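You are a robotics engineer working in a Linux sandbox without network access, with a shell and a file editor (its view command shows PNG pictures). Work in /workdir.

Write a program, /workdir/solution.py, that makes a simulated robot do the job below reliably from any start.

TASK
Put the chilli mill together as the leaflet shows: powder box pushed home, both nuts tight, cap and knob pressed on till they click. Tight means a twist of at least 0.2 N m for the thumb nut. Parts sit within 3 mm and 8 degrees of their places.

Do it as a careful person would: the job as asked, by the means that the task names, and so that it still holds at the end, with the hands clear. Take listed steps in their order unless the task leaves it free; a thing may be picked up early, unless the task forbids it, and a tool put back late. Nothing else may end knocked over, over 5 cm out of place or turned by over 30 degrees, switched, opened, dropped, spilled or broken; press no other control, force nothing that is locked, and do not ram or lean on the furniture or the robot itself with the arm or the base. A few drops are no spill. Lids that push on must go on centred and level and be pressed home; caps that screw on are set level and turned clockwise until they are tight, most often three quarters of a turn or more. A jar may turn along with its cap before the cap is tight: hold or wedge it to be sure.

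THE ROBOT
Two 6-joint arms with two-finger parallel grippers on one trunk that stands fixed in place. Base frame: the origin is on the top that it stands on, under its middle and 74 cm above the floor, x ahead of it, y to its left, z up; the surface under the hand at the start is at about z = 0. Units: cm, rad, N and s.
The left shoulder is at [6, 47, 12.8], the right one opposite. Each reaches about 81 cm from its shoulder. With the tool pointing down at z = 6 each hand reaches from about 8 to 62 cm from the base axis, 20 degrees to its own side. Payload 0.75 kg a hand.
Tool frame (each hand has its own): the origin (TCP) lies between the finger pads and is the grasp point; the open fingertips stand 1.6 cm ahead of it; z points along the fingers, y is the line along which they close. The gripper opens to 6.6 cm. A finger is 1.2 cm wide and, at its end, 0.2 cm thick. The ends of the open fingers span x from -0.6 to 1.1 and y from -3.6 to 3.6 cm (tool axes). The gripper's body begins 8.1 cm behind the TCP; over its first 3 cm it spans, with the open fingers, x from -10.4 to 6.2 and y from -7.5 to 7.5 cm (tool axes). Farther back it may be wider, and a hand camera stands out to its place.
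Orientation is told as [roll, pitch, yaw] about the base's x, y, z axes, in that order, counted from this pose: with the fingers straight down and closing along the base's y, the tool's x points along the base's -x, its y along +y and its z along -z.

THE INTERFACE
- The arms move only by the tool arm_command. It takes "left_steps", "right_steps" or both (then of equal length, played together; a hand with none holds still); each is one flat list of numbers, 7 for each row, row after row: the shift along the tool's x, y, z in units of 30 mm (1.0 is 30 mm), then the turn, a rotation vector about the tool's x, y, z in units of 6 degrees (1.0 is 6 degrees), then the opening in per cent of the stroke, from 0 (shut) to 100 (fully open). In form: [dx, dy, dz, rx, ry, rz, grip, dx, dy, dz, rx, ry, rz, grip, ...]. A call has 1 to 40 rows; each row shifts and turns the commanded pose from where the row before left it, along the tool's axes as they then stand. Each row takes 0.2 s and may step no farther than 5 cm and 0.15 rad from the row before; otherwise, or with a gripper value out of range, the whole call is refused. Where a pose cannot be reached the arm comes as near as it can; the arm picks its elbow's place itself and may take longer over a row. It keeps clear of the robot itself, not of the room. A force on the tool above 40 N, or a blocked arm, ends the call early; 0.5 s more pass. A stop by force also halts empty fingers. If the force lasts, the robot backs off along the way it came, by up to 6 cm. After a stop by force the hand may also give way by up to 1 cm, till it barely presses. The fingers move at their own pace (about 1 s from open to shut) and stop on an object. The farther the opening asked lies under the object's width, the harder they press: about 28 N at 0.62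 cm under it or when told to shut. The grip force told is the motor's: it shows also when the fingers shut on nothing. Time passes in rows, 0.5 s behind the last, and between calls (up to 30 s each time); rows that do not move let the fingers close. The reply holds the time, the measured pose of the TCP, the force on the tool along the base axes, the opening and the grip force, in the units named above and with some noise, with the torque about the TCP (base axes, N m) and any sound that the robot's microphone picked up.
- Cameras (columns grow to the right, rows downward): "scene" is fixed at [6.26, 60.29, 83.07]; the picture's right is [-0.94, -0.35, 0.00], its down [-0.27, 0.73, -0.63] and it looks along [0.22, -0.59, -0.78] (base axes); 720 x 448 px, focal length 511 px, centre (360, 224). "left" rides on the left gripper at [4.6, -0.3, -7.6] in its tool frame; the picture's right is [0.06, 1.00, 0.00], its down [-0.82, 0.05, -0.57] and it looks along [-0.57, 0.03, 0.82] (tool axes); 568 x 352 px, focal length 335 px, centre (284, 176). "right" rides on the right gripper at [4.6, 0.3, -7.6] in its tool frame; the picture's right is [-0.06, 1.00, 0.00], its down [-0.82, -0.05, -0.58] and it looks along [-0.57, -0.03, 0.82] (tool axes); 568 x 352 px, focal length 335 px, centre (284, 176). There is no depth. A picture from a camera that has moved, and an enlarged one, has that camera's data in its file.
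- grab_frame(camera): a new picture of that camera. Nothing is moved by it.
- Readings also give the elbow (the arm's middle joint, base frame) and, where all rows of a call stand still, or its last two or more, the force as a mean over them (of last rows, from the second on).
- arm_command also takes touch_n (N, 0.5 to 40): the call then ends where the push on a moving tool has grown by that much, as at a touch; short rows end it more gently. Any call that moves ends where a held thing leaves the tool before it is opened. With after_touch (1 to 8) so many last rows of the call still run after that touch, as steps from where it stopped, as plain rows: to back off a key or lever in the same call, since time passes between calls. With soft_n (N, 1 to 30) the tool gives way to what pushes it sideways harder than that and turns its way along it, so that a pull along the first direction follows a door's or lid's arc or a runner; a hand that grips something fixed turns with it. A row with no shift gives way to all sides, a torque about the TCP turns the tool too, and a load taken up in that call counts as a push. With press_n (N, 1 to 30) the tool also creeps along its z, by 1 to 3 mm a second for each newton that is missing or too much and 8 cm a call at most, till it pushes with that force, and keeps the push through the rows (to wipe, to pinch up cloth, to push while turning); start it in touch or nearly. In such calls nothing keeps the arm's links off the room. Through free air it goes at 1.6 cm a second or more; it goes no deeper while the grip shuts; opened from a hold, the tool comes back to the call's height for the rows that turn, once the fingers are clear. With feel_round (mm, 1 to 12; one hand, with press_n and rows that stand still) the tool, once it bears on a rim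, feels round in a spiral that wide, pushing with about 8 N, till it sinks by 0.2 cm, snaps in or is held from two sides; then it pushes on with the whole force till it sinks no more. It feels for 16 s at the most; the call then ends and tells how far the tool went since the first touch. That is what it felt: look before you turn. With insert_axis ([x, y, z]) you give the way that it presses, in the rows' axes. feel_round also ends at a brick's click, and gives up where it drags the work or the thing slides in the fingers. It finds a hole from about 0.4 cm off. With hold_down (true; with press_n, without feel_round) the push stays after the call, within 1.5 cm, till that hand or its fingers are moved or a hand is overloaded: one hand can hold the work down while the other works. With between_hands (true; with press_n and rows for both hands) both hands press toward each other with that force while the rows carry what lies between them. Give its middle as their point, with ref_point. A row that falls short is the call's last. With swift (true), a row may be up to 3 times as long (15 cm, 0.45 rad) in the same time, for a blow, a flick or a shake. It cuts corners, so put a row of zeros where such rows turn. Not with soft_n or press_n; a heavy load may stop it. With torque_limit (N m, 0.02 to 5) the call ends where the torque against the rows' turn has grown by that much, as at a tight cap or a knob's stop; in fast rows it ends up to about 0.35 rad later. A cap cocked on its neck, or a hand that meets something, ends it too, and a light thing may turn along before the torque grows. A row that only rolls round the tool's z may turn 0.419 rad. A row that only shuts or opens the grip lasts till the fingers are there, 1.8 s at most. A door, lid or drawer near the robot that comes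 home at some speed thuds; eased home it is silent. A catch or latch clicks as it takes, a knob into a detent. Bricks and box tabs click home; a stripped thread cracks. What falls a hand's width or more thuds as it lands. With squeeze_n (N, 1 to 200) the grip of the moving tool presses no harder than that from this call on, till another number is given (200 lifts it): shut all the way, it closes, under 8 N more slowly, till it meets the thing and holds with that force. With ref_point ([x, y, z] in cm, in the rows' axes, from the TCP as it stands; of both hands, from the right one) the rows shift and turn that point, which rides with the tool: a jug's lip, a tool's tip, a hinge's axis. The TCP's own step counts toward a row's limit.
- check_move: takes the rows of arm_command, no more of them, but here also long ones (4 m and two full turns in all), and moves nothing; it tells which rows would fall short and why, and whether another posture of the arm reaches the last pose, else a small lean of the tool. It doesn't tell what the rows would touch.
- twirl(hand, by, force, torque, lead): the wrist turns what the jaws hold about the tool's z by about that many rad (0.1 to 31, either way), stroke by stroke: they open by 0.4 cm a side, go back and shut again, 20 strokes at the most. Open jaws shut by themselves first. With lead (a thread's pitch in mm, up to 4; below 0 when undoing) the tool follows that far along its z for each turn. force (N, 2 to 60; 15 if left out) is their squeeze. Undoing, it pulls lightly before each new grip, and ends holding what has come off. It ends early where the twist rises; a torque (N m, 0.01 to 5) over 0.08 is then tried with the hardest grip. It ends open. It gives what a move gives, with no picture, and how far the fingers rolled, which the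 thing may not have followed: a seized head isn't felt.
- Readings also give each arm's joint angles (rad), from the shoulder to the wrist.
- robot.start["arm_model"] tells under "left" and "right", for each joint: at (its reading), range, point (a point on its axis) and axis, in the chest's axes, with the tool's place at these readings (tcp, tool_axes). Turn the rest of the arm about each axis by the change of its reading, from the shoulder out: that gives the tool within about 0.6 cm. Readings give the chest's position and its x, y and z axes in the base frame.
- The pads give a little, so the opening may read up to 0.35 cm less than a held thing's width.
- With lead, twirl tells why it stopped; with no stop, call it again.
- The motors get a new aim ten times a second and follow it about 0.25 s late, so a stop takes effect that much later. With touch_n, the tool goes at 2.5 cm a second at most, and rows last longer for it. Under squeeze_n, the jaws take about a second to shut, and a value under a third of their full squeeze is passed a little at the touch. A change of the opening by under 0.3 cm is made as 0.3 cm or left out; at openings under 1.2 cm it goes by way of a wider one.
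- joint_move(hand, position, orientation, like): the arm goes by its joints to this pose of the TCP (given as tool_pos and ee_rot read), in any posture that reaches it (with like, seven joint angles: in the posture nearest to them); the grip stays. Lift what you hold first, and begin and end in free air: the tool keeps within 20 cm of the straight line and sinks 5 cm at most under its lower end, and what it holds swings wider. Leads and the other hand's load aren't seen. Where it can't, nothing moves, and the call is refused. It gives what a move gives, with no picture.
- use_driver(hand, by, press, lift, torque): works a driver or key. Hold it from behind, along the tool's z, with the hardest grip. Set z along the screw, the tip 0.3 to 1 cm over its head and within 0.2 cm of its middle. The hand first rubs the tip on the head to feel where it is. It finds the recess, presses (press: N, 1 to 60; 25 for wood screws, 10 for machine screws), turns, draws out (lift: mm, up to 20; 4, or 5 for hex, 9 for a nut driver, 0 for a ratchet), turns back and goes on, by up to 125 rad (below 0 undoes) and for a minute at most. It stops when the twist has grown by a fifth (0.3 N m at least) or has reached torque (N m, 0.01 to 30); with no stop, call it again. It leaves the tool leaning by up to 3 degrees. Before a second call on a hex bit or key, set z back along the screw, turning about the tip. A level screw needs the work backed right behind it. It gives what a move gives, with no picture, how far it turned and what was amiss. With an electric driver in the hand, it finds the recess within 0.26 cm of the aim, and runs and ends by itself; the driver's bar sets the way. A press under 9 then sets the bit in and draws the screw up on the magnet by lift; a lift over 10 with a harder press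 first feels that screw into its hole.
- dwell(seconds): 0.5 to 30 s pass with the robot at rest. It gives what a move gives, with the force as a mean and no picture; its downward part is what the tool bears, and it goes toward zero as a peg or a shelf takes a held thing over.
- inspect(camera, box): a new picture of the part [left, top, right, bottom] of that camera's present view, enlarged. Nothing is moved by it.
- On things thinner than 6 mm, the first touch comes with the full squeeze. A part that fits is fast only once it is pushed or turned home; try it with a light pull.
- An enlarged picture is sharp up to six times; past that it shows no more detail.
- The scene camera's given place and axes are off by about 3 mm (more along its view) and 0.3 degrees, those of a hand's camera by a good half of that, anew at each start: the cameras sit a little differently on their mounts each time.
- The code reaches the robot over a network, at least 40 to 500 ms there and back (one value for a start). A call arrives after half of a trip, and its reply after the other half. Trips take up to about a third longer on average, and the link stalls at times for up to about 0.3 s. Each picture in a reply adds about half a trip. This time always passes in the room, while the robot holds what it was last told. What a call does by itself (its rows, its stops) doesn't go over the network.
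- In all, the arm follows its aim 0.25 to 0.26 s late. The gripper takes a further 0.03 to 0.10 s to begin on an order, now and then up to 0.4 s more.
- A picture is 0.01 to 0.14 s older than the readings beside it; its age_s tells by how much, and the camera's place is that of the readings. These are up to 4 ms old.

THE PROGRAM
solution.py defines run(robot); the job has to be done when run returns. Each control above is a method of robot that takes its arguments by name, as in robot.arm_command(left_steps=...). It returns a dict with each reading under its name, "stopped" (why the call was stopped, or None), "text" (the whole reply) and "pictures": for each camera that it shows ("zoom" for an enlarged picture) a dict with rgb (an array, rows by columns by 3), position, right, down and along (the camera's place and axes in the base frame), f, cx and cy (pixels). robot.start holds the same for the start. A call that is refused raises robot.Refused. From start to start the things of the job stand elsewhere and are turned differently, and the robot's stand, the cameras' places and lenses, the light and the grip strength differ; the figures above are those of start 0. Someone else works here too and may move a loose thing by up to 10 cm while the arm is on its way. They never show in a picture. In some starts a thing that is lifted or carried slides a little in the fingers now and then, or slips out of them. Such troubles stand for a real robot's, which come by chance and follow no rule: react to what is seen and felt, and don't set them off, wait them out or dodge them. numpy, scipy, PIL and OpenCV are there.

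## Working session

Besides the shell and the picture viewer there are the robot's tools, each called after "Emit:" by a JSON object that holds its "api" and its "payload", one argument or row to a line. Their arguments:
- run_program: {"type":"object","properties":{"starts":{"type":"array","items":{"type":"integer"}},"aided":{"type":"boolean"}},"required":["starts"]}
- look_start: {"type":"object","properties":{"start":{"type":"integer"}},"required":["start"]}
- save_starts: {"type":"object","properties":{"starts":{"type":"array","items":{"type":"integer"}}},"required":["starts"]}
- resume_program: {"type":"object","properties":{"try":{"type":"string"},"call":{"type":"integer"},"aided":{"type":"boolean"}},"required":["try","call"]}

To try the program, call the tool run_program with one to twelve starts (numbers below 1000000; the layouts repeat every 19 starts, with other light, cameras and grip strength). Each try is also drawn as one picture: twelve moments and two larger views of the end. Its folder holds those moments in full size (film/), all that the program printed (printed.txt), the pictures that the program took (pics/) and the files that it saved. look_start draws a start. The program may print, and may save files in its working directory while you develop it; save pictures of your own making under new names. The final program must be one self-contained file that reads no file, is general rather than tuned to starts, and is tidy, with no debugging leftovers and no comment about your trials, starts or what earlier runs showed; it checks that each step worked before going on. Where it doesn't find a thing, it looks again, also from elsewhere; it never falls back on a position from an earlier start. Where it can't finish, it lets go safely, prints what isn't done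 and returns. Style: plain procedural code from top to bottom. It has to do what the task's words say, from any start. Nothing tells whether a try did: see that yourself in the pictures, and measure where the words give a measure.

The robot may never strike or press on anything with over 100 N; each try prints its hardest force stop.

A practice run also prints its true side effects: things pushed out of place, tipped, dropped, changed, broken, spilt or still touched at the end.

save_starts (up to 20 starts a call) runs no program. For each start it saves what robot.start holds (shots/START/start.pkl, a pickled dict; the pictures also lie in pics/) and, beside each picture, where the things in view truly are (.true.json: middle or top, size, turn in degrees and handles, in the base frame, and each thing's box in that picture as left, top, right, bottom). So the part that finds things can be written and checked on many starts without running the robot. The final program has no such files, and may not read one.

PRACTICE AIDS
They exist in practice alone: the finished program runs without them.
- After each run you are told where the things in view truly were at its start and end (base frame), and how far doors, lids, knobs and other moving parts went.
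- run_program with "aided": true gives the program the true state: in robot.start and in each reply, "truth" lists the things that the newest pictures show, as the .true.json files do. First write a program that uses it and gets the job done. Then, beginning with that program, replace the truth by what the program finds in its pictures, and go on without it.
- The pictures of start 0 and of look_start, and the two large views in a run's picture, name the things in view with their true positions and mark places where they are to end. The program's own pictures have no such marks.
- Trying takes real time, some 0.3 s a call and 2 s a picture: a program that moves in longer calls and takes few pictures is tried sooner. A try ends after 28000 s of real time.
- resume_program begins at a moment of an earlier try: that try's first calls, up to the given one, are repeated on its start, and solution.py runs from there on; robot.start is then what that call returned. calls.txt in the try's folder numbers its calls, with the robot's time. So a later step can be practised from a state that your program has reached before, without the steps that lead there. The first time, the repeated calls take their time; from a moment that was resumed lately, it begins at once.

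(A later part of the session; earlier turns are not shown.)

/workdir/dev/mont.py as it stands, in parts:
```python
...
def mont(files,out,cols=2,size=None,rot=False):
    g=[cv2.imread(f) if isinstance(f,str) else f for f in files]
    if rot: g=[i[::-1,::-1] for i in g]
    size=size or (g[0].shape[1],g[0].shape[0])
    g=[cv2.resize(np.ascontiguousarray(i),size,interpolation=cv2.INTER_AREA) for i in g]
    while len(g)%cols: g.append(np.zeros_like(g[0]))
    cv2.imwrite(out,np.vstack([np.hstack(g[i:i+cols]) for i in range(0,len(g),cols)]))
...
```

```bash
cd /workdir && for s in 128 117 121; do echo "=== $s"; awk '/DROP hopper/{p=1} p' runs/068_start$s/log.txt | grep -E "DROP|TROUBLE|  ! |spot |LAY|grasp |NOT THERE" | cut -c1-230 | head -24; done
```

```text
=== 128
 309   445 #### DROP hopper at <31.79 24.79 27.05 y-92.2 t9.4>
 310   446 TROUBLE <run_path>.Trouble: dropped
 324   466   spot hopper None 0.0:0.60 1.2:0.84 ([24.8, 26.3, 2.8], -30.0, 180, [0.4, 5.2], '@324')
 326   468   spot hopper None 1.2:0.12 ([24.8, 26.3, 2.8], -30.0, 180, [0.4, 5.2], '@326')
 328   471   spot hopper None  ([24.8, 26.3, 2.8], -30.0, 180, [0.4, 5.2], '@328')
 330   474   spot hopper (26.1 27.0 2.8 roll 1.18 pitch -0.01 xyaw -87) 0.0:0.87 1.2:1.16 ([24.8, 26.3, 2.8], -30.0, 180, [0.4, 5.2], '@330')
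 333   476   spot hopper (26.0 26.7 2.8 roll 1.08 pitch 0.01 xyaw -97) 0.0:0.47 1.2:0.72 ([24.8, 26.3, 2.8], -30.0, 180, [0.4, 5.2], '@333')
 333   476   LAY hopper (26.0 26.7 2.8 roll 1.08 pitch 0.01 xyaw -97) inf 1.2 1.2 0.6 3.0 3.4 4.6 3.7 4.0 4.2
 335   487     seen hopper (26.91 26.17 2.82 y-89.8 t59.8) 0.50 NOT THERE
 335   487   grasp hopper 0.25 None shut 0.00 short 0.00
 337   494   spot hopper None 0.0:0.55 1.2:0.84 ([24.8, 26.3, 2.8], -30.0, 180, [0.4, 5.2], '@337')
 339   497   spot hopper None 1.2:0.17 ([24.8, 26.3, 2.8], -30.0, 180, [0.4, 5.2], '@339')
 341   500   spot hopper None  ([24.8, 26.3, 2.8], -30.0, 180, [0.4, 5.2], '@341')
 343   503   spot hopper (26.1 26.9 2.8 roll 1.18 pitch -0.01 xyaw -87) 0.0:0.89 1.2:1.22 ([24.8, 26.3, 2.8], -30.0, 180, [0.4, 5.2], '@343')
 346   505   spot hopper (26.0 26.7 2.7 roll 1.08 pitch 0.01 xyaw -96) 0.0:0.47 1.2:0.75 ([24.8, 26.3, 2.8], -30.0, 180, [0.4, 5.2], '@346')
 346   505   LAY hopper (26.0 26.7 2.7 roll 1.08 pitch 0.01 xyaw -96) inf 1.2 1.2 0.6 3.0 3.4 4.6 3.7 4.0 4.2
 348   516     seen hopper (26.92 26.16 2.77 y-89.7 t58.5) 0.53 NOT THERE
 348   516   grasp hopper 0.25 None shut 0.00 short 0.00
 350   523   spot hopper None 0.0:0.57 1.2:0.86 ([24.8, 26.3, 2.8], -30.0, 180, [0.4, 5.2], '@350')
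 352   526   spot hopper None 1.2:0.17 ([24.8, 26.3, 2.8], -30.0, 180, [0.4, 5.2], '@352')
 354   528   spot hopper None  ([24.8, 26.3, 2.8], -30.0, 180, [0.4, 5.2], '@354')
 356   532   spot hopper (26.1 27.0 2.8 roll 1.18 pitch -0.01 xyaw -88) 0.0:0.89 1.2:1.17 ([24.8, 26.3, 2.8], -30.0, 180, [0.4, 5.2], '@356')
 359   534   spot hopper (19.6 28.3 2.9 roll 1.29 pitch -0.00 xyaw 61) 0.0:0.46 1.2:0.67 ([24.8, 26.3, 2.8], -30.0, 180, [0.4, 5.2], '@359')
 359   534   LAY hopper (19.6 28.3 2.9 roll 1.29 pitch -0.00 xyaw 61) inf inf 0.0 0.0 4.7 4.7 3.0 3.0 5.6 5.6
=== 117
 337   498 #### DROP hopper at <28.91 19.23 27.01 y-122.7 t8.3>
 338   499 TROUBLE <run_path>.Trouble: dropped
 350   518   spot hopper None 0.0:0.67 1.2:0.59 ([22.2, 22.9, 3.3], -59.0, 173, [0.2, 6.5], '@350')
 352   521   spot hopper None  ([22.2, 22.9, 3.3], -59.0, 173, [0.2, 6.5], '@352')
 354   524   spot hopper None  ([22.2, 22.9, 3.3], -59.0, 173, [0.2, 6.5], '@354')
 356   527   spot hopper (24.6 22.9 2.8 roll 1.13 pitch 0.01 xyaw -94) 0.0:0.87 1.2:1.25 ([22.2, 22.9, 3.3], -59.0, 173, [0.2, 6.5], '@356')
 359   529   spot hopper (24.6 22.6 2.9 roll 1.14 pitch 0.02 xyaw -99) 0.0:0.60 1.2:0.92 ([22.2, 22.9, 3.3], -59.0, 173, [0.2, 6.5], '@359')
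 359   529   LAY hopper (24.6 22.6 2.9 roll 1.14 pitch 0.02 xyaw -99) inf 1.3 1.0 0.6 3.1 3.5 4.4 3.6 4.0 4.3
 361   540     seen hopper (24.70 20.99 2.73 y-93.2 t66.8) 0.49 NOT THERE
 361   540   grasp hopper 0.25 None shut 0.00 short 0.00
 363   547   spot hopper None 0.0:0.65 1.2:0.62 ([22.2, 22.9, 3.3], -59.0, 173, [0.2, 6.5], '@363')
 365   550   spot hopper None  ([22.2, 22.9, 3.3], -59.0, 173, [0.2, 6.5], '@365')
 367   553   spot hopper None  ([22.2, 22.9, 3.3], -59.0, 173, [0.2, 6.5], '@367')
 369   556   spot hopper (24.6 22.9 2.8 roll 1.13 pitch 0.01 xyaw -93) 0.0:0.87 1.2:1.26 ([22.2, 22.9, 3.3], -59.0, 173, [0.2, 6.5], '@369')
 372   558   spot hopper (24.6 22.6 3.0 roll 1.14 pitch 0.02 xyaw -99) 0.0:0.59 1.2:0.95 ([22.2, 22.9, 3.3], -59.0, 173, [0.2, 6.5], '@372')
 372   558   LAY hopper (24.6 22.6 3.0 roll 1.14 pitch 0.02 xyaw -99) inf 1.3 1.0 0.6 3.1 3.5 4.4 3.6 4.0 4.3
 374   568     seen hopper (24.62 22.89 3.08 y-89.6 t60.3) 0.59 NOT THERE
 374   568   grasp hopper 0.25 None shut 0.00 short 0.00
 376   576   spot hopper None 0.0:0.64 1.2:0.66 ([22.2, 22.9, 3.3], -59.0, 173, [0.2, 6.5], '@376')
 378   578   spot hopper None  ([22.2, 22.9, 3.3], -59.0, 173, [0.2, 6.5], '@378')
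 380   581   spot hopper None  ([22.2, 22.9, 3.3], -59.0, 173, [0.2, 6.5], '@380')
 382   584   spot hopper (24.7 22.9 2.8 roll 1.14 pitch 0.01 xyaw -93) 0.0:0.89 1.2:1.26 ([22.2, 22.9, 3.3], -59.0, 173, [0.2, 6.5], '@382')
 385   586   spot hopper (24.6 22.6 2.9 roll 1.13 pitch 0.02 xyaw -99) 0.0:0.59 1.2:0.94 ([22.2, 22.9, 3.3], -59.0, 173, [0.2, 6.5], '@385')
 385   586   LAY hopper (24.6 22.6 2.9 roll 1.13 pitch 0.02 xyaw -99) inf 1.2 1.0 0.6 3.0 3.5 4.4 3.6 4.0 4.3
=== 121
 302   402 #### DROP hopper at <27.46 12.22 27.45 y-142.1 t8.1>
 303   402 TROUBLE <run_path>.Trouble: dropped
 314   420   spot hopper None  ([20.5, 16.5, 3.3], -62.0, 168, [-0.3, 6.8], '@314')
 316   422   spot hopper None  ([20.5, 16.5, 3.3], -62.0, 168, [-0.3, 6.8], '@316')
 318   425   spot hopper None  ([20.5, 16.5, 3.3], -62.0, 168, [-0.3, 6.8], '@318')
 320   428   spot hopper None 0.0:0.34 1.2:0.62 ([20.5, 16.5, 3.3], -62.0, 168, [-0.3, 6.8], '@320')
 322   430   spot hopper None 0.0:0.63 1.2:0.53 ([20.5, 16.5, 3.3], -62.0, 168, [-0.3, 6.8], '@322')
 324   434   spot hopper None  ([20.5, 16.5, 3.3], -62.0, 168, [-0.3, 6.8], '@324')
 326   436   spot hopper None  ([20.5, 16.5, 3.3], -62.0, 168, [-0.3, 6.8], '@326')
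 328   440   spot hopper None  ([20.5, 16.5, 3.3], -62.0, 168, [-0.3, 6.8], '@328')
 330   442   spot hopper None 0.0:0.33 1.2:0.52 ([20.5, 16.5, 3.3], -62.0, 168, [-0.3, 6.8], '@330')
 330   442 TROUBLE <run_path>.Trouble: the hopper was not found
 332   445   spot hopper None  ([20.5, 16.5, 3.3], -62.0, 168, [-0.3, 6.8], '@332')
 334   447   spot hopper None  ([20.5, 16.5, 3.3], -62.0, 168, [-0.3, 6.8], '@334')
 336   449   spot hopper None  ([20.5, 16.5, 3.3], -62.0, 168, [-0.3, 6.8], '@336')
 338   452   spot hopper None 0.0:0.32 1.2:0.52 ([20.5, 16.5, 3.3], -62.0, 168, [-0.3, 6.8], '@338')
 340   455   spot hopper None 0.0:0.62 1.2:0.50 ([20.5, 16.5, 3.3], -62.0, 168, [-0.3, 6.8], '@340')
 342   458   spot hopper None  ([20.5, 16.5, 3.3], -62.0, 168, [-0.3, 6.8], '@342')
 344   460   spot hopper None  ([20.5, 16.5, 3.3], -62.0, 168, [-0.3, 6.8], '@344')
 346   464   spot hopper None  ([20.5, 16.5, 3.3], -62.0, 168, [-0.3, 6.8], '@346')
 348   466   spot hopper None 0.0:0.43 1.2:0.57 ([20.5, 16.5, 3.3], -62.0, 168, [-0.3, 6.8], '@348')
 348   466 TROUBLE <run_path>.Trouble: the hopper was not found
 350   469   spot hopper None  ([20.5, 16.5, 3.3], -62.0, 168, [-0.3, 6.8], '@350')
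 352   471   spot hopper None  ([20.5, 16.5, 3.3], -62.0, 168, [-0.3, 6.8], '@352')
```

```bash
cd /workdir && cat dev/mont.py; python3 - <<'E'
import sys; sys.path.insert(0,'/workdir/dev')
from mont import mont
mont(['runs/068_start128/o0324.jpg','runs/068_start128/o0333.jpg','runs/068_start128/o0335.jpg','runs/068_start117/o0350.jpg','runs/068_start117/o0359.jpg','runs/068_start117/o0361.jpg','runs/068_start121/o0314.jpg','runs/068_start121/o0320.jpg','runs/068_start121/o0330.jpg'],'pics/a.png',3,rot=True)
E
```

```text
import sys,cv2,numpy as np
def mont(files,out,cols=2,size=None,rot=False):
    g=[cv2.imread(f) if isinstance(f,str) else f for f in files]
    if rot: g=[i[::-1,::-1] for i in g]
    size=size or (g[0].shape[1],g[0].shape[0])
    g=[cv2.resize(np.ascontiguousarray(i),size,interpolation=cv2.INTER_AREA) for i in g]
    while len(g)%cols: g.append(np.zeros_like(g[0]))
    cv2.imwrite(out,np.vstack([np.hstack(g[i:i+cols]) for i in range(0,len(g),cols)]))
if __name__=='__main__':
    a=sys.argv[1:];rot='-r' in a
    a=[x for x in a if x!='-r']
    mont(a[1:],'/workdir/pics/a.png',int(a[0]),rot=rot)
```

View /workdir/pics/a.png

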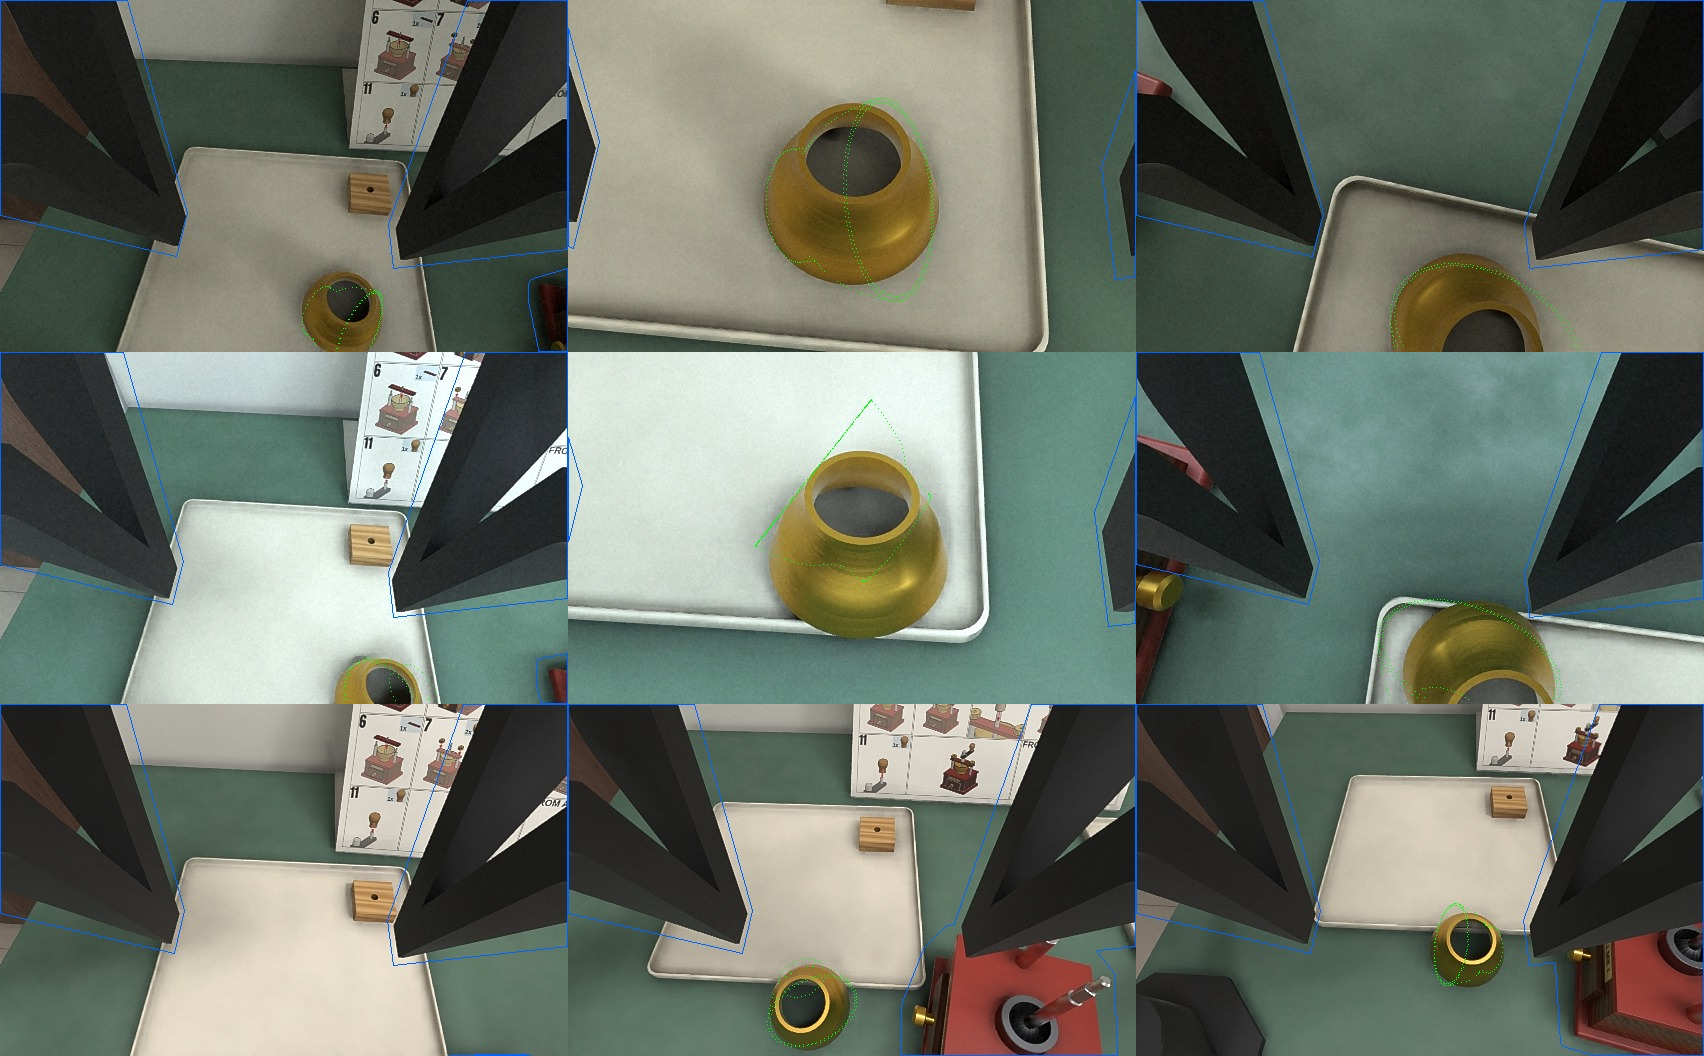

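```bash
cd /workdir && cat src/40_arms.py
```

```text
# ---------------------------------------------------------------- the arms

HANDS = ("left", "right")
JOINTS = [0, 1, 3, 4, 5, 6]
STROKE = 6.6                                # widest opening of the fingers
FINGERTIP = 1.75                            # how far the fingertips stand ahead of the TCP
WRIST, REACH = 20.0, 59.7                   # from the wrist to the TCP; from the shoulder to the wrist, kept off straight
SAG = 1.3                                   # how far under its way a loaded hand may pass
FINGERS_DOWN = np.diag([-1.0, 1.0, -1.0])
FRICTION = np.array([2.0, 17.0, 6.0, 3.5, 5.0, 2.5]) / 1000     # how far each joint trails its aim, in rad
FINE = np.array([0.7, 0, 0, 0, 0, 0])                           # how much of that a small correction allows for
RUBBING = np.array([0.8, 0, 0, 0.8, 0.8, 0.8])                  # and a rub, in which the arm keeps bearing down

state = {}


class Trouble(Exception):
    """A step did not work."""


def insist(worked, otherwise):
    if not worked:
        raise Trouble(otherwise)


def other(hand):
    return "left" if hand == "right" else "right"


def set_up(robot):
    state.clear()
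    state.update(robot=robot, reading=robot.start, fitted={}, things={}, arms={}, touches={}, upset=set(), watcher=None,
                 clicks=0, pops=0)
    chest = np.array(robot.start["chest position"])
    for hand in HANDS:
        model = robot.start["arm_model"][hand]
        points = np.array(model["point"])[JOINTS] + chest
        state["arms"][hand] = {
            "zero": np.array(model["at"])[JOINTS], "range": np.array(model["range"])[JOINTS], "points": points,
            "axes": unit(np.array(model["axis"])[JOINTS]), "shoulder": points[1],
            "tool": frame(np.array(model["tcp"]) + chest, square_up(np.array(model["tool_axes"]).T)),
            "lag": np.zeros(6), "opening": STROKE, "held": None,
            "white": np.zeros(3)}
    take_reading(robot.start)
    start_calibration()
    for hand in HANDS:
        hand_view(hand, robot.start["pictures"][hand])


def listen(reply):
    """Count the sounds of parts that click home or pop off."""
    heard = " ".join(line for line in reply["text"].split("\n") if line.startswith("heard"))
    state["clicks"] += "snap" in heard or "click" in heard
    state["pops"] += "pop" in heard
    return reply


def take_reading(reply):
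    state["reading"] = listen(reply)
    for hand, arm in state["arms"].items():
        axes = Rotation.from_euler("xyz", reply[hand + "_ee_rot"]).as_matrix() @ FINGERS_DOWN
        arm["joints"] = solve(hand, frame(reply[hand + "_tool_pos"], axes), np.array(reply[hand + "_joint angles"])[JOINTS])
        arm["width"] = reply[hand + "_width"]
    return reply


def forward(hand, joints):
    """The tool's pose at these joint angles, and the twist that each joint gives it."""
    arm = state["arms"][hand]
    pose, axes, points = np.eye(4), [], []
    for axis, point, spin in zip(arm["axes"], arm["points"], turn(arm["axes"] * (joints - arm["zero"])[:, None])):
        axes.append(pose[:3, :3] @ axis)
        points.append(carry(pose, point))
        pose = pose @ frame(point - spin @ point, spin)
    pose = pose @ arm["tool"]
    return pose, np.vstack([np.cross(axes, pose[:3, 3] - np.array(points)).T, np.transpose(axes)])


def solve(hand, goal, joints):
    """The joint angles near the given ones that bring the tool to the goal."""
    joints = np.array(joints, float)
    for _ in range(40):
        pose, motion = forward(hand, joints)
        miss = twist_between(pose, goal)
        if np.abs(miss).max() < 1e-4:
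            break
        step = np.linalg.solve(motion.T @ motion + 1e-5 * np.eye(6), motion.T @ miss)
        joints += step * min(1.0, 0.35 / np.abs(step).max())
    return joints


def bearing_from(hand, point):
    away = np.asarray(point)[:2] - state["arms"][hand]["shoulder"][:2]
    return np.arctan2(away[1], away[0])


def stretch(hand, pose):
    return np.linalg.norm(carry(pose, (0, 0, -WRIST)) - state["arms"][hand]["shoulder"])


def posture(hand, goal):
    """The elbow-up joint angles for a pose, or None where it is out of comfortable reach."""
    arm = state["arms"][hand]
    if not 17 < stretch(hand, goal) < REACH:
        return None
    seed = np.array([arm["axes"][0, 2] * bearing_from(hand, carry(goal, (0, 0, -WRIST))), 0.0, 1.6, 0.0, 1.4, 0.0])
    pose, motion = forward(hand, seed)
    seed[5] = turn_of(goal[:3, :3] @ pose[:3, :3].T) @ motion[3:, 5]
    joints = solve(hand, goal, seed)
    joints[5] = wrap(joints[5])
    inside = np.all((joints > arm["range"][:, 0] + 0.12) & (joints < arm["range"][:, 1] - 0.12))
    reached = np.abs(twist_between(forward(hand, joints)[0], goal)).max() < 0.01
    return joints if inside and reached and abs(joints[3]) < 1.5 and joints[4] > 0.25 else None


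def hand_pose(point, yaw, lean=0.0):
    """A tool pose whose camera looks toward `yaw`, with the fingers leaning that way from straight down."""
    return frame(point, turn(yaw * UP) @ turn([0, -lean, 0]) @ FINGERS_DOWN)


def facing(pose):
    return np.arctan2(-pose[0, 1], pose[1, 1])


def tool(hand):
    """Where the tool truly is, as far as it is known."""
    return forward(hand, state["arms"][hand]["joints"] + joint_offsets(hand))[0]


def joints_for(hand, goal, near):
    """The joint readings at which the tool is truly at the goal."""
    offsets = joint_offsets(hand)
    return solve(hand, goal, near + offsets) - offsets


def play(hand, path, opening=None, rest=0, allow=1.0, **options):
    """Take the arm through a list of joint readings, aiming past each by what friction holds back."""
    arm = state["arms"][hand]
    arm["opening"] = arm["opening"] if opening is None else opening
    grip = float(np.clip(100 * arm["opening"] / STROKE, 0, 100))
    began, lag = arm["joints"], arm["lag"]
    here, last, rows = forward(hand, began + lag)[0], began, []
    for joints in path:
        moving = np.abs(joints - last) > 0.0008
        lag = lag + moving * allow * (np.sign(joints - last) * FRICTION - lag)
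        last = np.where(moving, joints, last)
        there = forward(hand, joints + lag)[0]
        shift, spin = np.split(twist_between(np.eye(4), inverse(here) @ there), 2)
        count = int(max(np.linalg.norm(shift) / 4.9, np.linalg.norm(spin) / 0.148)) + 1
        for index in range(count):
            part = turn(-spin * index / count) @ shift / count
            rows.append([*(part / 3), *(np.degrees(spin) / count / 6), grip])
        here = there
    rows += [[0, 0, 0, 0, 0, 0, grip]] * rest
    for first in range(0, len(rows), 40):
        steps = [float(value) for row in rows[first:first + 40] for value in row]
        reply = take_reading(state["robot"].arm_command(**{hand + "_steps": steps}, **options))
        if reply["stopped"]:
            break
    if reply["stopped"] or "press_n" in options or "soft_n" in options:
        arm["lag"] = np.zeros(6)
    else:
        trailing = np.clip(last + lag - arm["joints"], -FRICTION, FRICTION)
        arm["lag"] = np.where(np.abs(arm["joints"] - began) > 0.03, lag, trailing)
    return reply


def ease(length, step):
    """Shares of a way that starts and ends gently, with no step much over `step`."""
    count = int(length / step) + 1
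    if count < 3:
        return np.arange(1, count + 1) / count
    speeds = np.r_[0.4, 0.8, np.ones(count - 2), 0.7, 0.3]
    return np.cumsum(speeds) / speeds.sum()


def follow(hand, poses, **options):
    arm = state["arms"][hand]
    path = [arm["joints"]]
    for pose in poses:
        path.append(joints_for(hand, pose, path[-1]))
    return play(hand, np.clip(path[1:], arm["range"][:, 0] + 0.03, arm["range"][:, 1] - 0.03), **options)


def line(start, goal, step=2.5):
    twist = twist_between(start, goal)
    length = max(np.linalg.norm(twist[:3]), 28 * np.linalg.norm(twist[3:]))
    return [twisted(start, share * twist) for share in ease(length, step)]


def slide(hand, goal, step=2.5, **options):
    """Move the tool straight to the goal."""
    return follow(hand, line(tool(hand), goal, step), **options)


def nudge(hand, poses, point, allow=FINE, give=0.015, **options):
    """Small, exact moves. The shoulder sticks when it turns back, so the tool tilts about `point` instead, up to `give`."""
    arm = state["arms"][hand]
    path = np.array([joints_for(hand, pose, arm["joints"]) for pose in poses])
    moves = path[:, 1] - arm["joints"][1]
    if np.any(np.sign(moves) * arm["lag"][1] < FRICTION[1] / 2):
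        pose, motion = forward(hand, arm["joints"] + joint_offsets(hand))
        axis = heading(bearing_from(hand, pose[:3, 3]) + np.pi / 2)
        tilting = np.linalg.solve(motion, np.r_[np.cross(pose[:3, :3] @ point, axis), axis])
        if np.abs(moves).max() < give * abs(tilting[1]):
            path -= np.outer(moves, tilting / tilting[1])
        else:
            allow = 1.0
    return play(hand, path, allow=allow, **options)


def creep(hand, goal, point=(0, 0, 0), way=-UP, gaps=(1.0, 0.6, 0.3, 0.0), within=0.05, give=0.015, beyond=np.inf,
          patience=1.3):
    """Close in on the goal along `way` in short steps, each of which takes out what a point of the tool lies aside.

    The tool goes back only if it has come more than `beyond` past the goal, and gives up where it has been held back
    by more than `patience`. Tells how far it has ended short of the goal."""
    held_back = 0.0
    for step in range(len(gaps) + 4):
        now = tool(hand)
        miss = carry(goal, point) - carry(now, point)
        aside, spin = miss - (miss @ way) * way, twist_between(now, goal)[3:]
        if step >= len(gaps) and np.linalg.norm(aside) < within and -beyond < miss @ way < 0.12:
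            break
        ahead = miss @ way if miss @ way < -beyond else max(miss @ way - gaps[min(step, len(gaps) - 1)], 0.0)
        spin = spin * np.clip(1 - 0.006 / (np.linalg.norm(spin) + 1e-9), 0, 1)
        axes = turn(spin) @ now[:3, :3]
        nudge(hand, [frame(carry(now, point) + aside + ahead * way - axes @ point, axes)], point, give=give)
        held_back += ahead - (carry(tool(hand), point) - carry(now, point)) @ way
        if held_back > patience:
            break
    return (carry(goal, point) - carry(tool(hand), point)) @ way


def travel(hand, goal, level, opening=None, step=3.6):
    """Rise to `level`, swing round the shoulder to above the goal, and come down on it."""
    arm = state["arms"][hand]
    start, end = tool(hand), posture(hand, goal)
    if end is None:
        raise Trouble("the %s arm cannot reach where it has to go" % hand)
    begin = arm["joints"] + joint_offsets(hand)
    bearings = [bearing_from(hand, pose[:3, 3]) for pose in (start, goal)]
    radii = [np.linalg.norm((pose[:3, 3] - arm["shoulder"])[:2]) for pose in (start, goal)]
    heights = [max(level, pose[2, 3]) for pose in (start, goal)]
    way = np.hypot((bearings[1] - bearings[0]) * np.mean(radii), radii[1] - radii[0])
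    spin = np.abs(end - begin)[3:].max() + abs(end[0] - begin[0])
    poses = []
    for share in np.linspace(0, 1, int(max(way / 2, spin / 0.08)) + 2):
        point = arm["shoulder"] + np.interp(share, [0, 1], radii) * heading(np.interp(share, [0, 1], bearings))
        point[2] = np.interp(share, [0, 1], heights)
        poses.append(within_reach(hand, frame(point, forward(hand, begin + share * (end - begin))[0][:3, :3])))
    poses = [start] + poses + [goal]
    twists = [twist_between(a, b) for a, b in zip(poses, poses[1:])]
    marks = np.r_[0, np.cumsum([max(np.linalg.norm(t[:3]), 28 * np.linalg.norm(t[3:])) + 1e-6 for t in twists])]
    path = []
    for mark in ease(marks[-1], step) * marks[-1]:
        index = min(np.searchsorted(marks, mark), len(twists)) - 1
        path.append(twisted(poses[index], twists[index] * (mark - marks[index]) / (marks[index + 1] - marks[index])))
    reply = follow(hand, path, opening=opening)
    if reply["stopped"]:
        raise Trouble("the %s arm was stopped on its way: %s" % (hand, reply["stopped"]))


def set_fingers(hand, opening, **options):
    play(hand, [], opening=opening, rest=1, **options)
    return state["arms"][hand]["width"]


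def roll(hand, angle, opening, **options):
    """Set the fingers, then turn the last joint alone; clockwise seen from behind the tool."""
    arm = state["arms"][hand]
    arm["opening"], grip, count = opening, 100 * opening / STROKE, int(abs(angle) / 0.4) + 1
    steps = [0, 0, 0, 0, 0, 0, grip] + [0, 0, 0, 0, 0, float(np.degrees(angle) / count / 6), grip] * count
    reply = take_reading(state["robot"].arm_command(**{hand + "_steps": steps}, **options))
    if reply["stopped"]:
        arm["lag"] = np.zeros(6)
    return reply


def within_reach(hand, pose):
    """The pose, leaned toward the shoulder about the fingertips as far as it has to be, and then drawn in."""
    outward, tips = heading(bearing_from(hand, pose[:3, 3])), carry(pose, FINGERTIP * UP)
    lean = frame(tips, turn(0.01 * np.cross(outward, UP))) @ frame(-tips)
    for step in range(200):
        if stretch(hand, pose) < REACH - 0.3:
            break
        pose = lean @ pose if step < 20 else shifted(pose, -0.3 * outward)
    return pose


def relax(hand):
    """Give way to whatever pushes on the tool."""
    play(hand, [], rest=5, soft_n=1)


def draw(hand, shift, step):
    """Draw the hand that far off, going on where friction or the loss of a part has cut the way short."""
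    goal = within_reach(hand, shifted(tool(hand), shift))
    for _ in range(3):
        stopped = slide(hand, goal, step)["stopped"]
        if np.linalg.norm(tool(hand)[:3, 3] - goal[:3, 3]) < 0.7 or stopped and "left the tool" not in stopped:
            break


def let_go(hand, opening, away):
    """Open the fingers without a jerk and draw the hand off; tells where it let go."""
    relax(hand)
    release = tool(hand)
    set_fingers(hand, opening)
    state["arms"][hand]["held"] = None
    draw(hand, away, 2.0)
    return release
```

```bash
cd /workdir && for s in 135 140; do echo "=== $s"; awk '/DROP spindle/{p=1} p' runs/068_start$s/log.txt | grep -E "DROP|TROUBLE|  ! |spot |LAY|grasp |NOT THERE" | cut -c1-190 | head -34; done; grep -h -A4 "DROP ring" runs/068_start1{28,17,21}/log.txt | grep -E "DROP|spot" | cut -c1-190
```

```text
=== 135
 172   231 #### DROP spindle at <33.66 10.63 21.69 y-3.9 t0.9>
 173   232 TROUBLE <run_path>.Trouble: dropped
 179   240   spot spindle None 0.0:0.93 1.7:0.30 ([34.4, 14.6, 1.8], -71.0, 91, [0.2, 3.3], '@179')
 181   245   spot spindle (29.4 12.7 2.0 roll 1.66 pitch -0.01 xyaw 90) 0.0:1.16 1.7:0.82 ([34.4, 14.6, 1.8], -71.0, 91, [0.2, 3.3], '@181')
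 184   249   spot spindle (41.3 16.7 1.9 roll 1.63 pitch -0.02 xyaw -70) 0.0:0.09 1.7:1.18 ([34.4, 14.6, 1.8], -71.0, 91, [0.2, 3.3], '@184')
 184   249   LAY spindle (41.3 16.7 1.9 roll 1.63 pitch -0.02 xyaw -70) 99.5 37.5 160.0 138.2 77.8 187.0 21.8 11.8 13.6 21.9 12.2 46.5 22.6 12.5 14.3
 199   268   grasp spindle 0.9 True shut 0.80 short -0.00
 212   290   spot spindle (36.3 31.0 2.0 roll 1.67 pitch 0.00 xyaw 1) 0.0:0.93 1.7:0.70 ([36.0, 24.4, 1.3], 3.0, 96, [-1.0, 3.7], '@212')
 215   293   spot spindle (37.5 33.2 2.1 roll 1.67 pitch -0.01 xyaw -1) 0.0:0.04 1.7:0.74 ([36.0, 24.4, 1.3], 3.0, 96, [-1.0, 3.7], '@215')
 226   309   grasp spindle 0.9 False shut 0.00 short 1.96
 228   314   spot spindle (21.9 12.5 2.0 roll 1.66 pitch 0.01 xyaw 90) 0.0:0.93 1.7:0.88 ([36.9, 24.6, 1.4], 10.0, 96, [-1.2, 3.9], '@228')
 231   319   spot spindle (37.2 13.0 2.0 roll 1.70 pitch 0.01 xyaw -86) 1.7:0.62 ([36.9, 24.6, 1.4], 10.0, 96, [-1.2, 3.9], '@231')
 231   319   LAY spindle (37.2 13.0 2.0 roll 1.70 pitch 0.01 xyaw -86) 88.1 57.7 130.8 121.1 79.6 145.7 7.0 3.6 14.8 30.6 15.0 52.0 4.2 4.2 4.2
 249   341   grasp spindle 0.9 False shut 0.28 short 0.28
 251   344   spot spindle (37.8 31.3 2.1 roll 1.66 pitch -0.00 xyaw -4) 0.0:0.91 1.7:0.85 ([36.8, 24.8, 1.4], 10.0, 96, [-1.2, 3.9], '@251')
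 254   348   spot spindle (37.9 31.3 2.2 roll 1.66 pitch -0.00 xyaw -5) 0.0:0.01 1.7:0.75 ([36.8, 24.8, 1.4], 10.0, 96, [-1.2, 3.9], '@254')
 269   367   grasp spindle 0.9 True shut 0.80 short -0.06
 310   413   grasp ring 4.2 True shut 4.05 short -0.08
 311   413    ! arm_command {} ['heard: thud'] None
 311   417 #### DROP ring at <27.72 18.39 25.13 y-22.4 t3.5>
 312   419 TROUBLE <run_path>.Trouble: dropped
 317   425   spot ring None 0.0:0.94 1.6:0.25 ([25.8, 20.8, 1.5], 161.0, 0, [0.4, 2.5], '@317')
 319   428   spot ring (44.3 21.0 2.5 roll 1.53 pitch 0.00 xyaw -177) 0.0:0.25 1.6:1.32 ([25.8, 20.8, 1.5], 161.0, 0, [0.4, 2.5], '@319')
 322   430   spot ring (44.0 21.0 2.5 roll 1.62 pitch -0.00 xyaw -177) 0.0:0.26 1.6:1.54 ([25.8, 20.8, 1.5], 161.0, 0, [0.4, 2.5], '@322')
 322   430   LAY ring (44.0 21.0 2.5 roll 1.62 pitch -0.00 xyaw -177) 30.9 41.4 10.8 8.1 9.9 4.8 3.6
 337   448   grasp ring 2.1 False shut 0.00 short -0.02
 339   451   spot ring None 0.0:0.64 1.6:0.78 ([25.8, 20.8, 1.5], 161.0, 0, [0.4, 2.5], '@339')
 341   454   spot ring (44.1 20.9 2.5 roll 1.53 pitch 0.00 xyaw -177) 0.0:0.16 1.6:1.35 ([25.8, 20.8, 1.5], 161.0, 0, [0.4, 2.5], '@341')
 344   456   spot ring (44.3 21.0 2.5 roll 1.61 pitch -0.00 xyaw -178) 0.0:0.24 1.6:1.50 ([25.8, 20.8, 1.5], 161.0, 0, [0.4, 2.5], '@344')
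 344   456   LAY ring (44.3 21.0 2.5 roll 1.61 pitch -0.00 xyaw -178) 36.7 40.7 9.0 8.1 10.0 4.8 7.6
 346   466     seen ring <44.22 19.13 2.58 y2.6 t83.7> 0.00 NOT THERE
 346   466   grasp ring 2.1 None shut 0.00 short 0.00
 348   472   spot ring None 0.0:0.66 1.6:0.65 ([25.8, 20.8, 1.5], 161.0, 0, [0.4, 2.5], '@348')
 350   475   spot ring (44.1 20.9 2.5 roll 1.53 pitch 0.00 xyaw -177) 0.0:0.40 1.6:1.36 ([25.8, 20.8, 1.5], 161.0, 0, [0.4, 2.5], '@350')
=== 140
 149   250 #### DROP spindle at <25.58 5.10 21.39 y-9.1 t0.9>
 150   251 TROUBLE <run_path>.Trouble: dropped
 156   260   spot spindle None 0.0:0.89 1.7:0.51 ([27.9, 8.2, 1.8], 99.0, 90, [-0.1, 3.8], '@156')
 158   266   spot spindle (30.9 4.7 2.0 roll 1.65 pitch -0.01 xyaw 88) 0.0:1.17 1.7:0.89 ([27.9, 8.2, 1.8], 99.0, 90, [-0.1, 3.8], '@158')
 161   270   spot spindle None 0.0:0.09 1.7:0.12 ([27.9, 8.2, 1.8], 99.0, 90, [-0.1, 3.8], '@161')
 163   276   spot spindle None 0.0:0.24 1.7:0.31 ([27.9, 8.2, 1.8], 99.0, 90, [-0.1, 3.8], '@163')
 165   282   spot spindle (23.9 5.7 2.0 roll 1.71 pitch -0.01 xyaw 180) 0.0:1.24 1.7:0.83 ([27.9, 8.2, 1.8], 99.0, 90, [-0.1, 3.8], '@165')
 168   286   spot spindle (23.6 5.4 1.9 roll 1.70 pitch 0.01 xyaw 177) 1.7:0.46 ([27.9, 8.2, 1.8], 99.0, 90, [-0.1, 3.8], '@168')
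 183   311   grasp spindle 0.9 False shut 0.29 short -0.07
 185   316   spot spindle (24.4 4.5 2.0 roll 1.65 pitch 0.00 xyaw 89) 0.0:0.81 1.7:0.91 ([28.2, 7.7, 1.8], -179.0, 91, [0.3, 3.3], '@185')
 188   321   spot spindle None 1.7:0.26 ([28.2, 7.7, 1.8], -179.0, 91, [0.3, 3.3], '@188')
 190   326   spot spindle (30.9 4.7 2.0 roll 1.65 pitch -0.01 xyaw 89) 0.0:1.22 1.7:0.90 ([28.2, 7.7, 1.8], -179.0, 91, [0.3, 3.3], '@190')
 193   330   spot spindle None 0.0:0.08 1.7:0.10 ([28.2, 7.7, 1.8], -179.0, 91, [0.3, 3.3], '@193')
 195   336   spot spindle None 0.0:0.20 1.7:0.42 ([28.2, 7.7, 1.8], -179.0, 91, [0.3, 3.3], '@195')
 197   341   spot spindle (24.0 5.6 2.1 roll 1.67 pitch 0.00 xyaw 180) 0.0:1.18 1.7:0.91 ([28.2, 7.7, 1.8], -179.0, 91, [0.3, 3.3], '@197')
 200   346   spot spindle (24.1 5.5 2.1 roll 1.70 pitch -0.00 xyaw 180) 1.7:0.45 ([28.2, 7.7, 1.8], -179.0, 91, [0.3, 3.3], '@200')
 200   346   LAY spindle (24.1 5.5 2.1 roll 1.70 pitch -0.00 xyaw 180) inf inf inf 5.2 5.1 6.8 3.2 3.2 3.2 8.1 8.2 8.1 4.1 4.0 4.1
 213   367    ! arm_command {'squeeze_n': 200} ['stopped in row 1 (left hand): force passed its limit at 48 N (the readings are from after the stop); cp is now'] 'stopped in row 1 (left hand
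 218   377   grasp spindle 0.9 False shut 1.02 short 0.41
 220   381   spot spindle (24.5 4.9 2.0 roll 1.66 pitch 0.00 xyaw 87) 0.0:0.81 1.7:0.91 ([27.3, 7.9, 1.8], -91.0, 90, [0.4, 3.3], '@220')
 223   387   spot spindle None 1.7:0.06 ([27.3, 7.9, 1.8], -91.0, 90, [0.4, 3.3], '@223')
 225   391   spot spindle (30.9 4.9 2.0 roll 1.64 pitch -0.00 xyaw 88) 0.0:1.21 1.7:0.90 ([27.3, 7.9, 1.8], -91.0, 90, [0.4, 3.3], '@225')
 228   396   spot spindle (30.2 8.8 1.9 roll 1.76 pitch 0.00 xyaw 68) 0.0:0.16 1.7:0.44 ([27.3, 7.9, 1.8], -91.0, 90, [0.4, 3.3], '@228')
 228   396   LAY spindle (30.2 8.8 1.9 roll 1.76 pitch 0.00 xyaw 68) inf inf inf inf inf inf 27.8 14.3 inf 22.5 16.9 inf 24.2 13.5 11.2
 241   424   grasp spindle 0.9 False shut 0.00 short 1.00
 243   432   spot spindle (24.8 4.8 2.0 roll 1.67 pitch 0.00 xyaw 88) 0.0:0.85 1.7:0.81 ([27.4, 7.7, 1.8], -86.0, 90, [0.1, 3.5], '@243')
 246   437   spot spindle None 1.7:0.09 ([27.4, 7.7, 1.8], -86.0, 90, [0.1, 3.5], '@246')
 248   441   spot spindle (30.1 4.8 2.0 roll 1.68 pitch -0.00 xyaw 88) 0.0:1.23 1.7:0.94 ([27.4, 7.7, 1.8], -86.0, 90, [0.1, 3.5], '@248')
 251   445   spot spindle None 0.0:0.09 1.7:0.38 ([27.4, 7.7, 1.8], -86.0, 90, [0.1, 3.5], '@251')
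 253   450   spot spindle None 0.0:0.13 1.7:0.13 ([27.4, 7.7, 1.8], -86.0, 90, [0.1, 3.5], '@253')
 255   456   spot spindle (23.9 5.8 2.1 roll 1.66 pitch -0.00 xyaw -180) 0.0:0.97 1.7:0.91 ([27.4, 7.7, 1.8], -86.0, 90, [0.1, 3.5], '@255')
 258   460   spot spindle (23.6 5.5 2.0 roll 1.69 pitch 0.03 xyaw 177) 1.7:0.52 ([27.4, 7.7, 1.8], -86.0, 90, [0.1, 3.5], '@258')
 258   460   LAY spindle (23.6 5.5 2.0 roll 1.69 pitch 0.03 xyaw 177) inf inf inf 5.2 5.7 5.3 7.3 7.8 7.3 8.2 8.6 8.0 8.2 8.7 8.1
 277   492   grasp spindle 0.9 False shut 0.29 short -0.04
 244   357 #### DROP ring at <27.05 29.69 25.17 y-109.7 t32.3>
 250   368   spot ring (23.9 37.8 0.3 roll -0.00 pitch -0.00 xyaw -0) 0.0:1.66 1.6:0.99 ([24.4, 37.4, 1.5], -97.0, 0, [0.4, 2.5], '@250')
 253   370   spot ring (24.1 37.9 0.1 roll -0.00 pitch -0.01 xyaw -0) 0.0:1.97 1.6:0.88 ([24.4, 37.4, 1.5], -97.0, 0, [0.4, 2.5], '@253')
 267   399 #### DROP ring at <26.36 33.77 25.08 y-111.2 t35.9>
 273   410   spot ring (25.5 36.8 0.2 roll 0.00 pitch -0.00 xyaw 0) 0.0:1.72 1.6:0.97 ([25.0, 36.8, 1.5], -94.0, 0, [0.4, 2.5], '@273')
 276   413   spot ring (25.7 36.7 0.1 roll -0.00 pitch -0.01 xyaw -0) 0.0:1.93 1.6:0.90 ([25.0, 36.8, 1.5], -94.0, 0, [0.4, 2.5], '@276')
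 240   324 #### DROP ring at <30.52 23.47 25.15 y41.0 t36.7>
 246   333   spot ring (30.5 24.4 0.3 roll 0.00 pitch -0.00 xyaw 0) 0.0:1.82 1.6:1.03 ([30.2, 24.4, 1.5], -91.0, 0, [0.4, 2.5], '@246')
 249   335   spot ring (30.5 24.4 0.3 roll -0.00 pitch -0.01 xyaw -0) 0.0:1.96 1.6:0.89 ([30.2, 24.4, 1.5], -91.0, 0, [0.4, 2.5], '@249')
```

```bash
cd /workdir && python3 - <<'E'
import sys; sys.path.insert(0,'/workdir/dev')
from mont import mont
mont(['runs/068_start135/o%04d.jpg'%n for n in (179,181,212,228,317,319)]+['runs/068_start140/o%04d.jpg'%n for n in (156,158,163,165,168,228)],'pics/a.png',3,rot=True)
E
```

```text
(no output)
```

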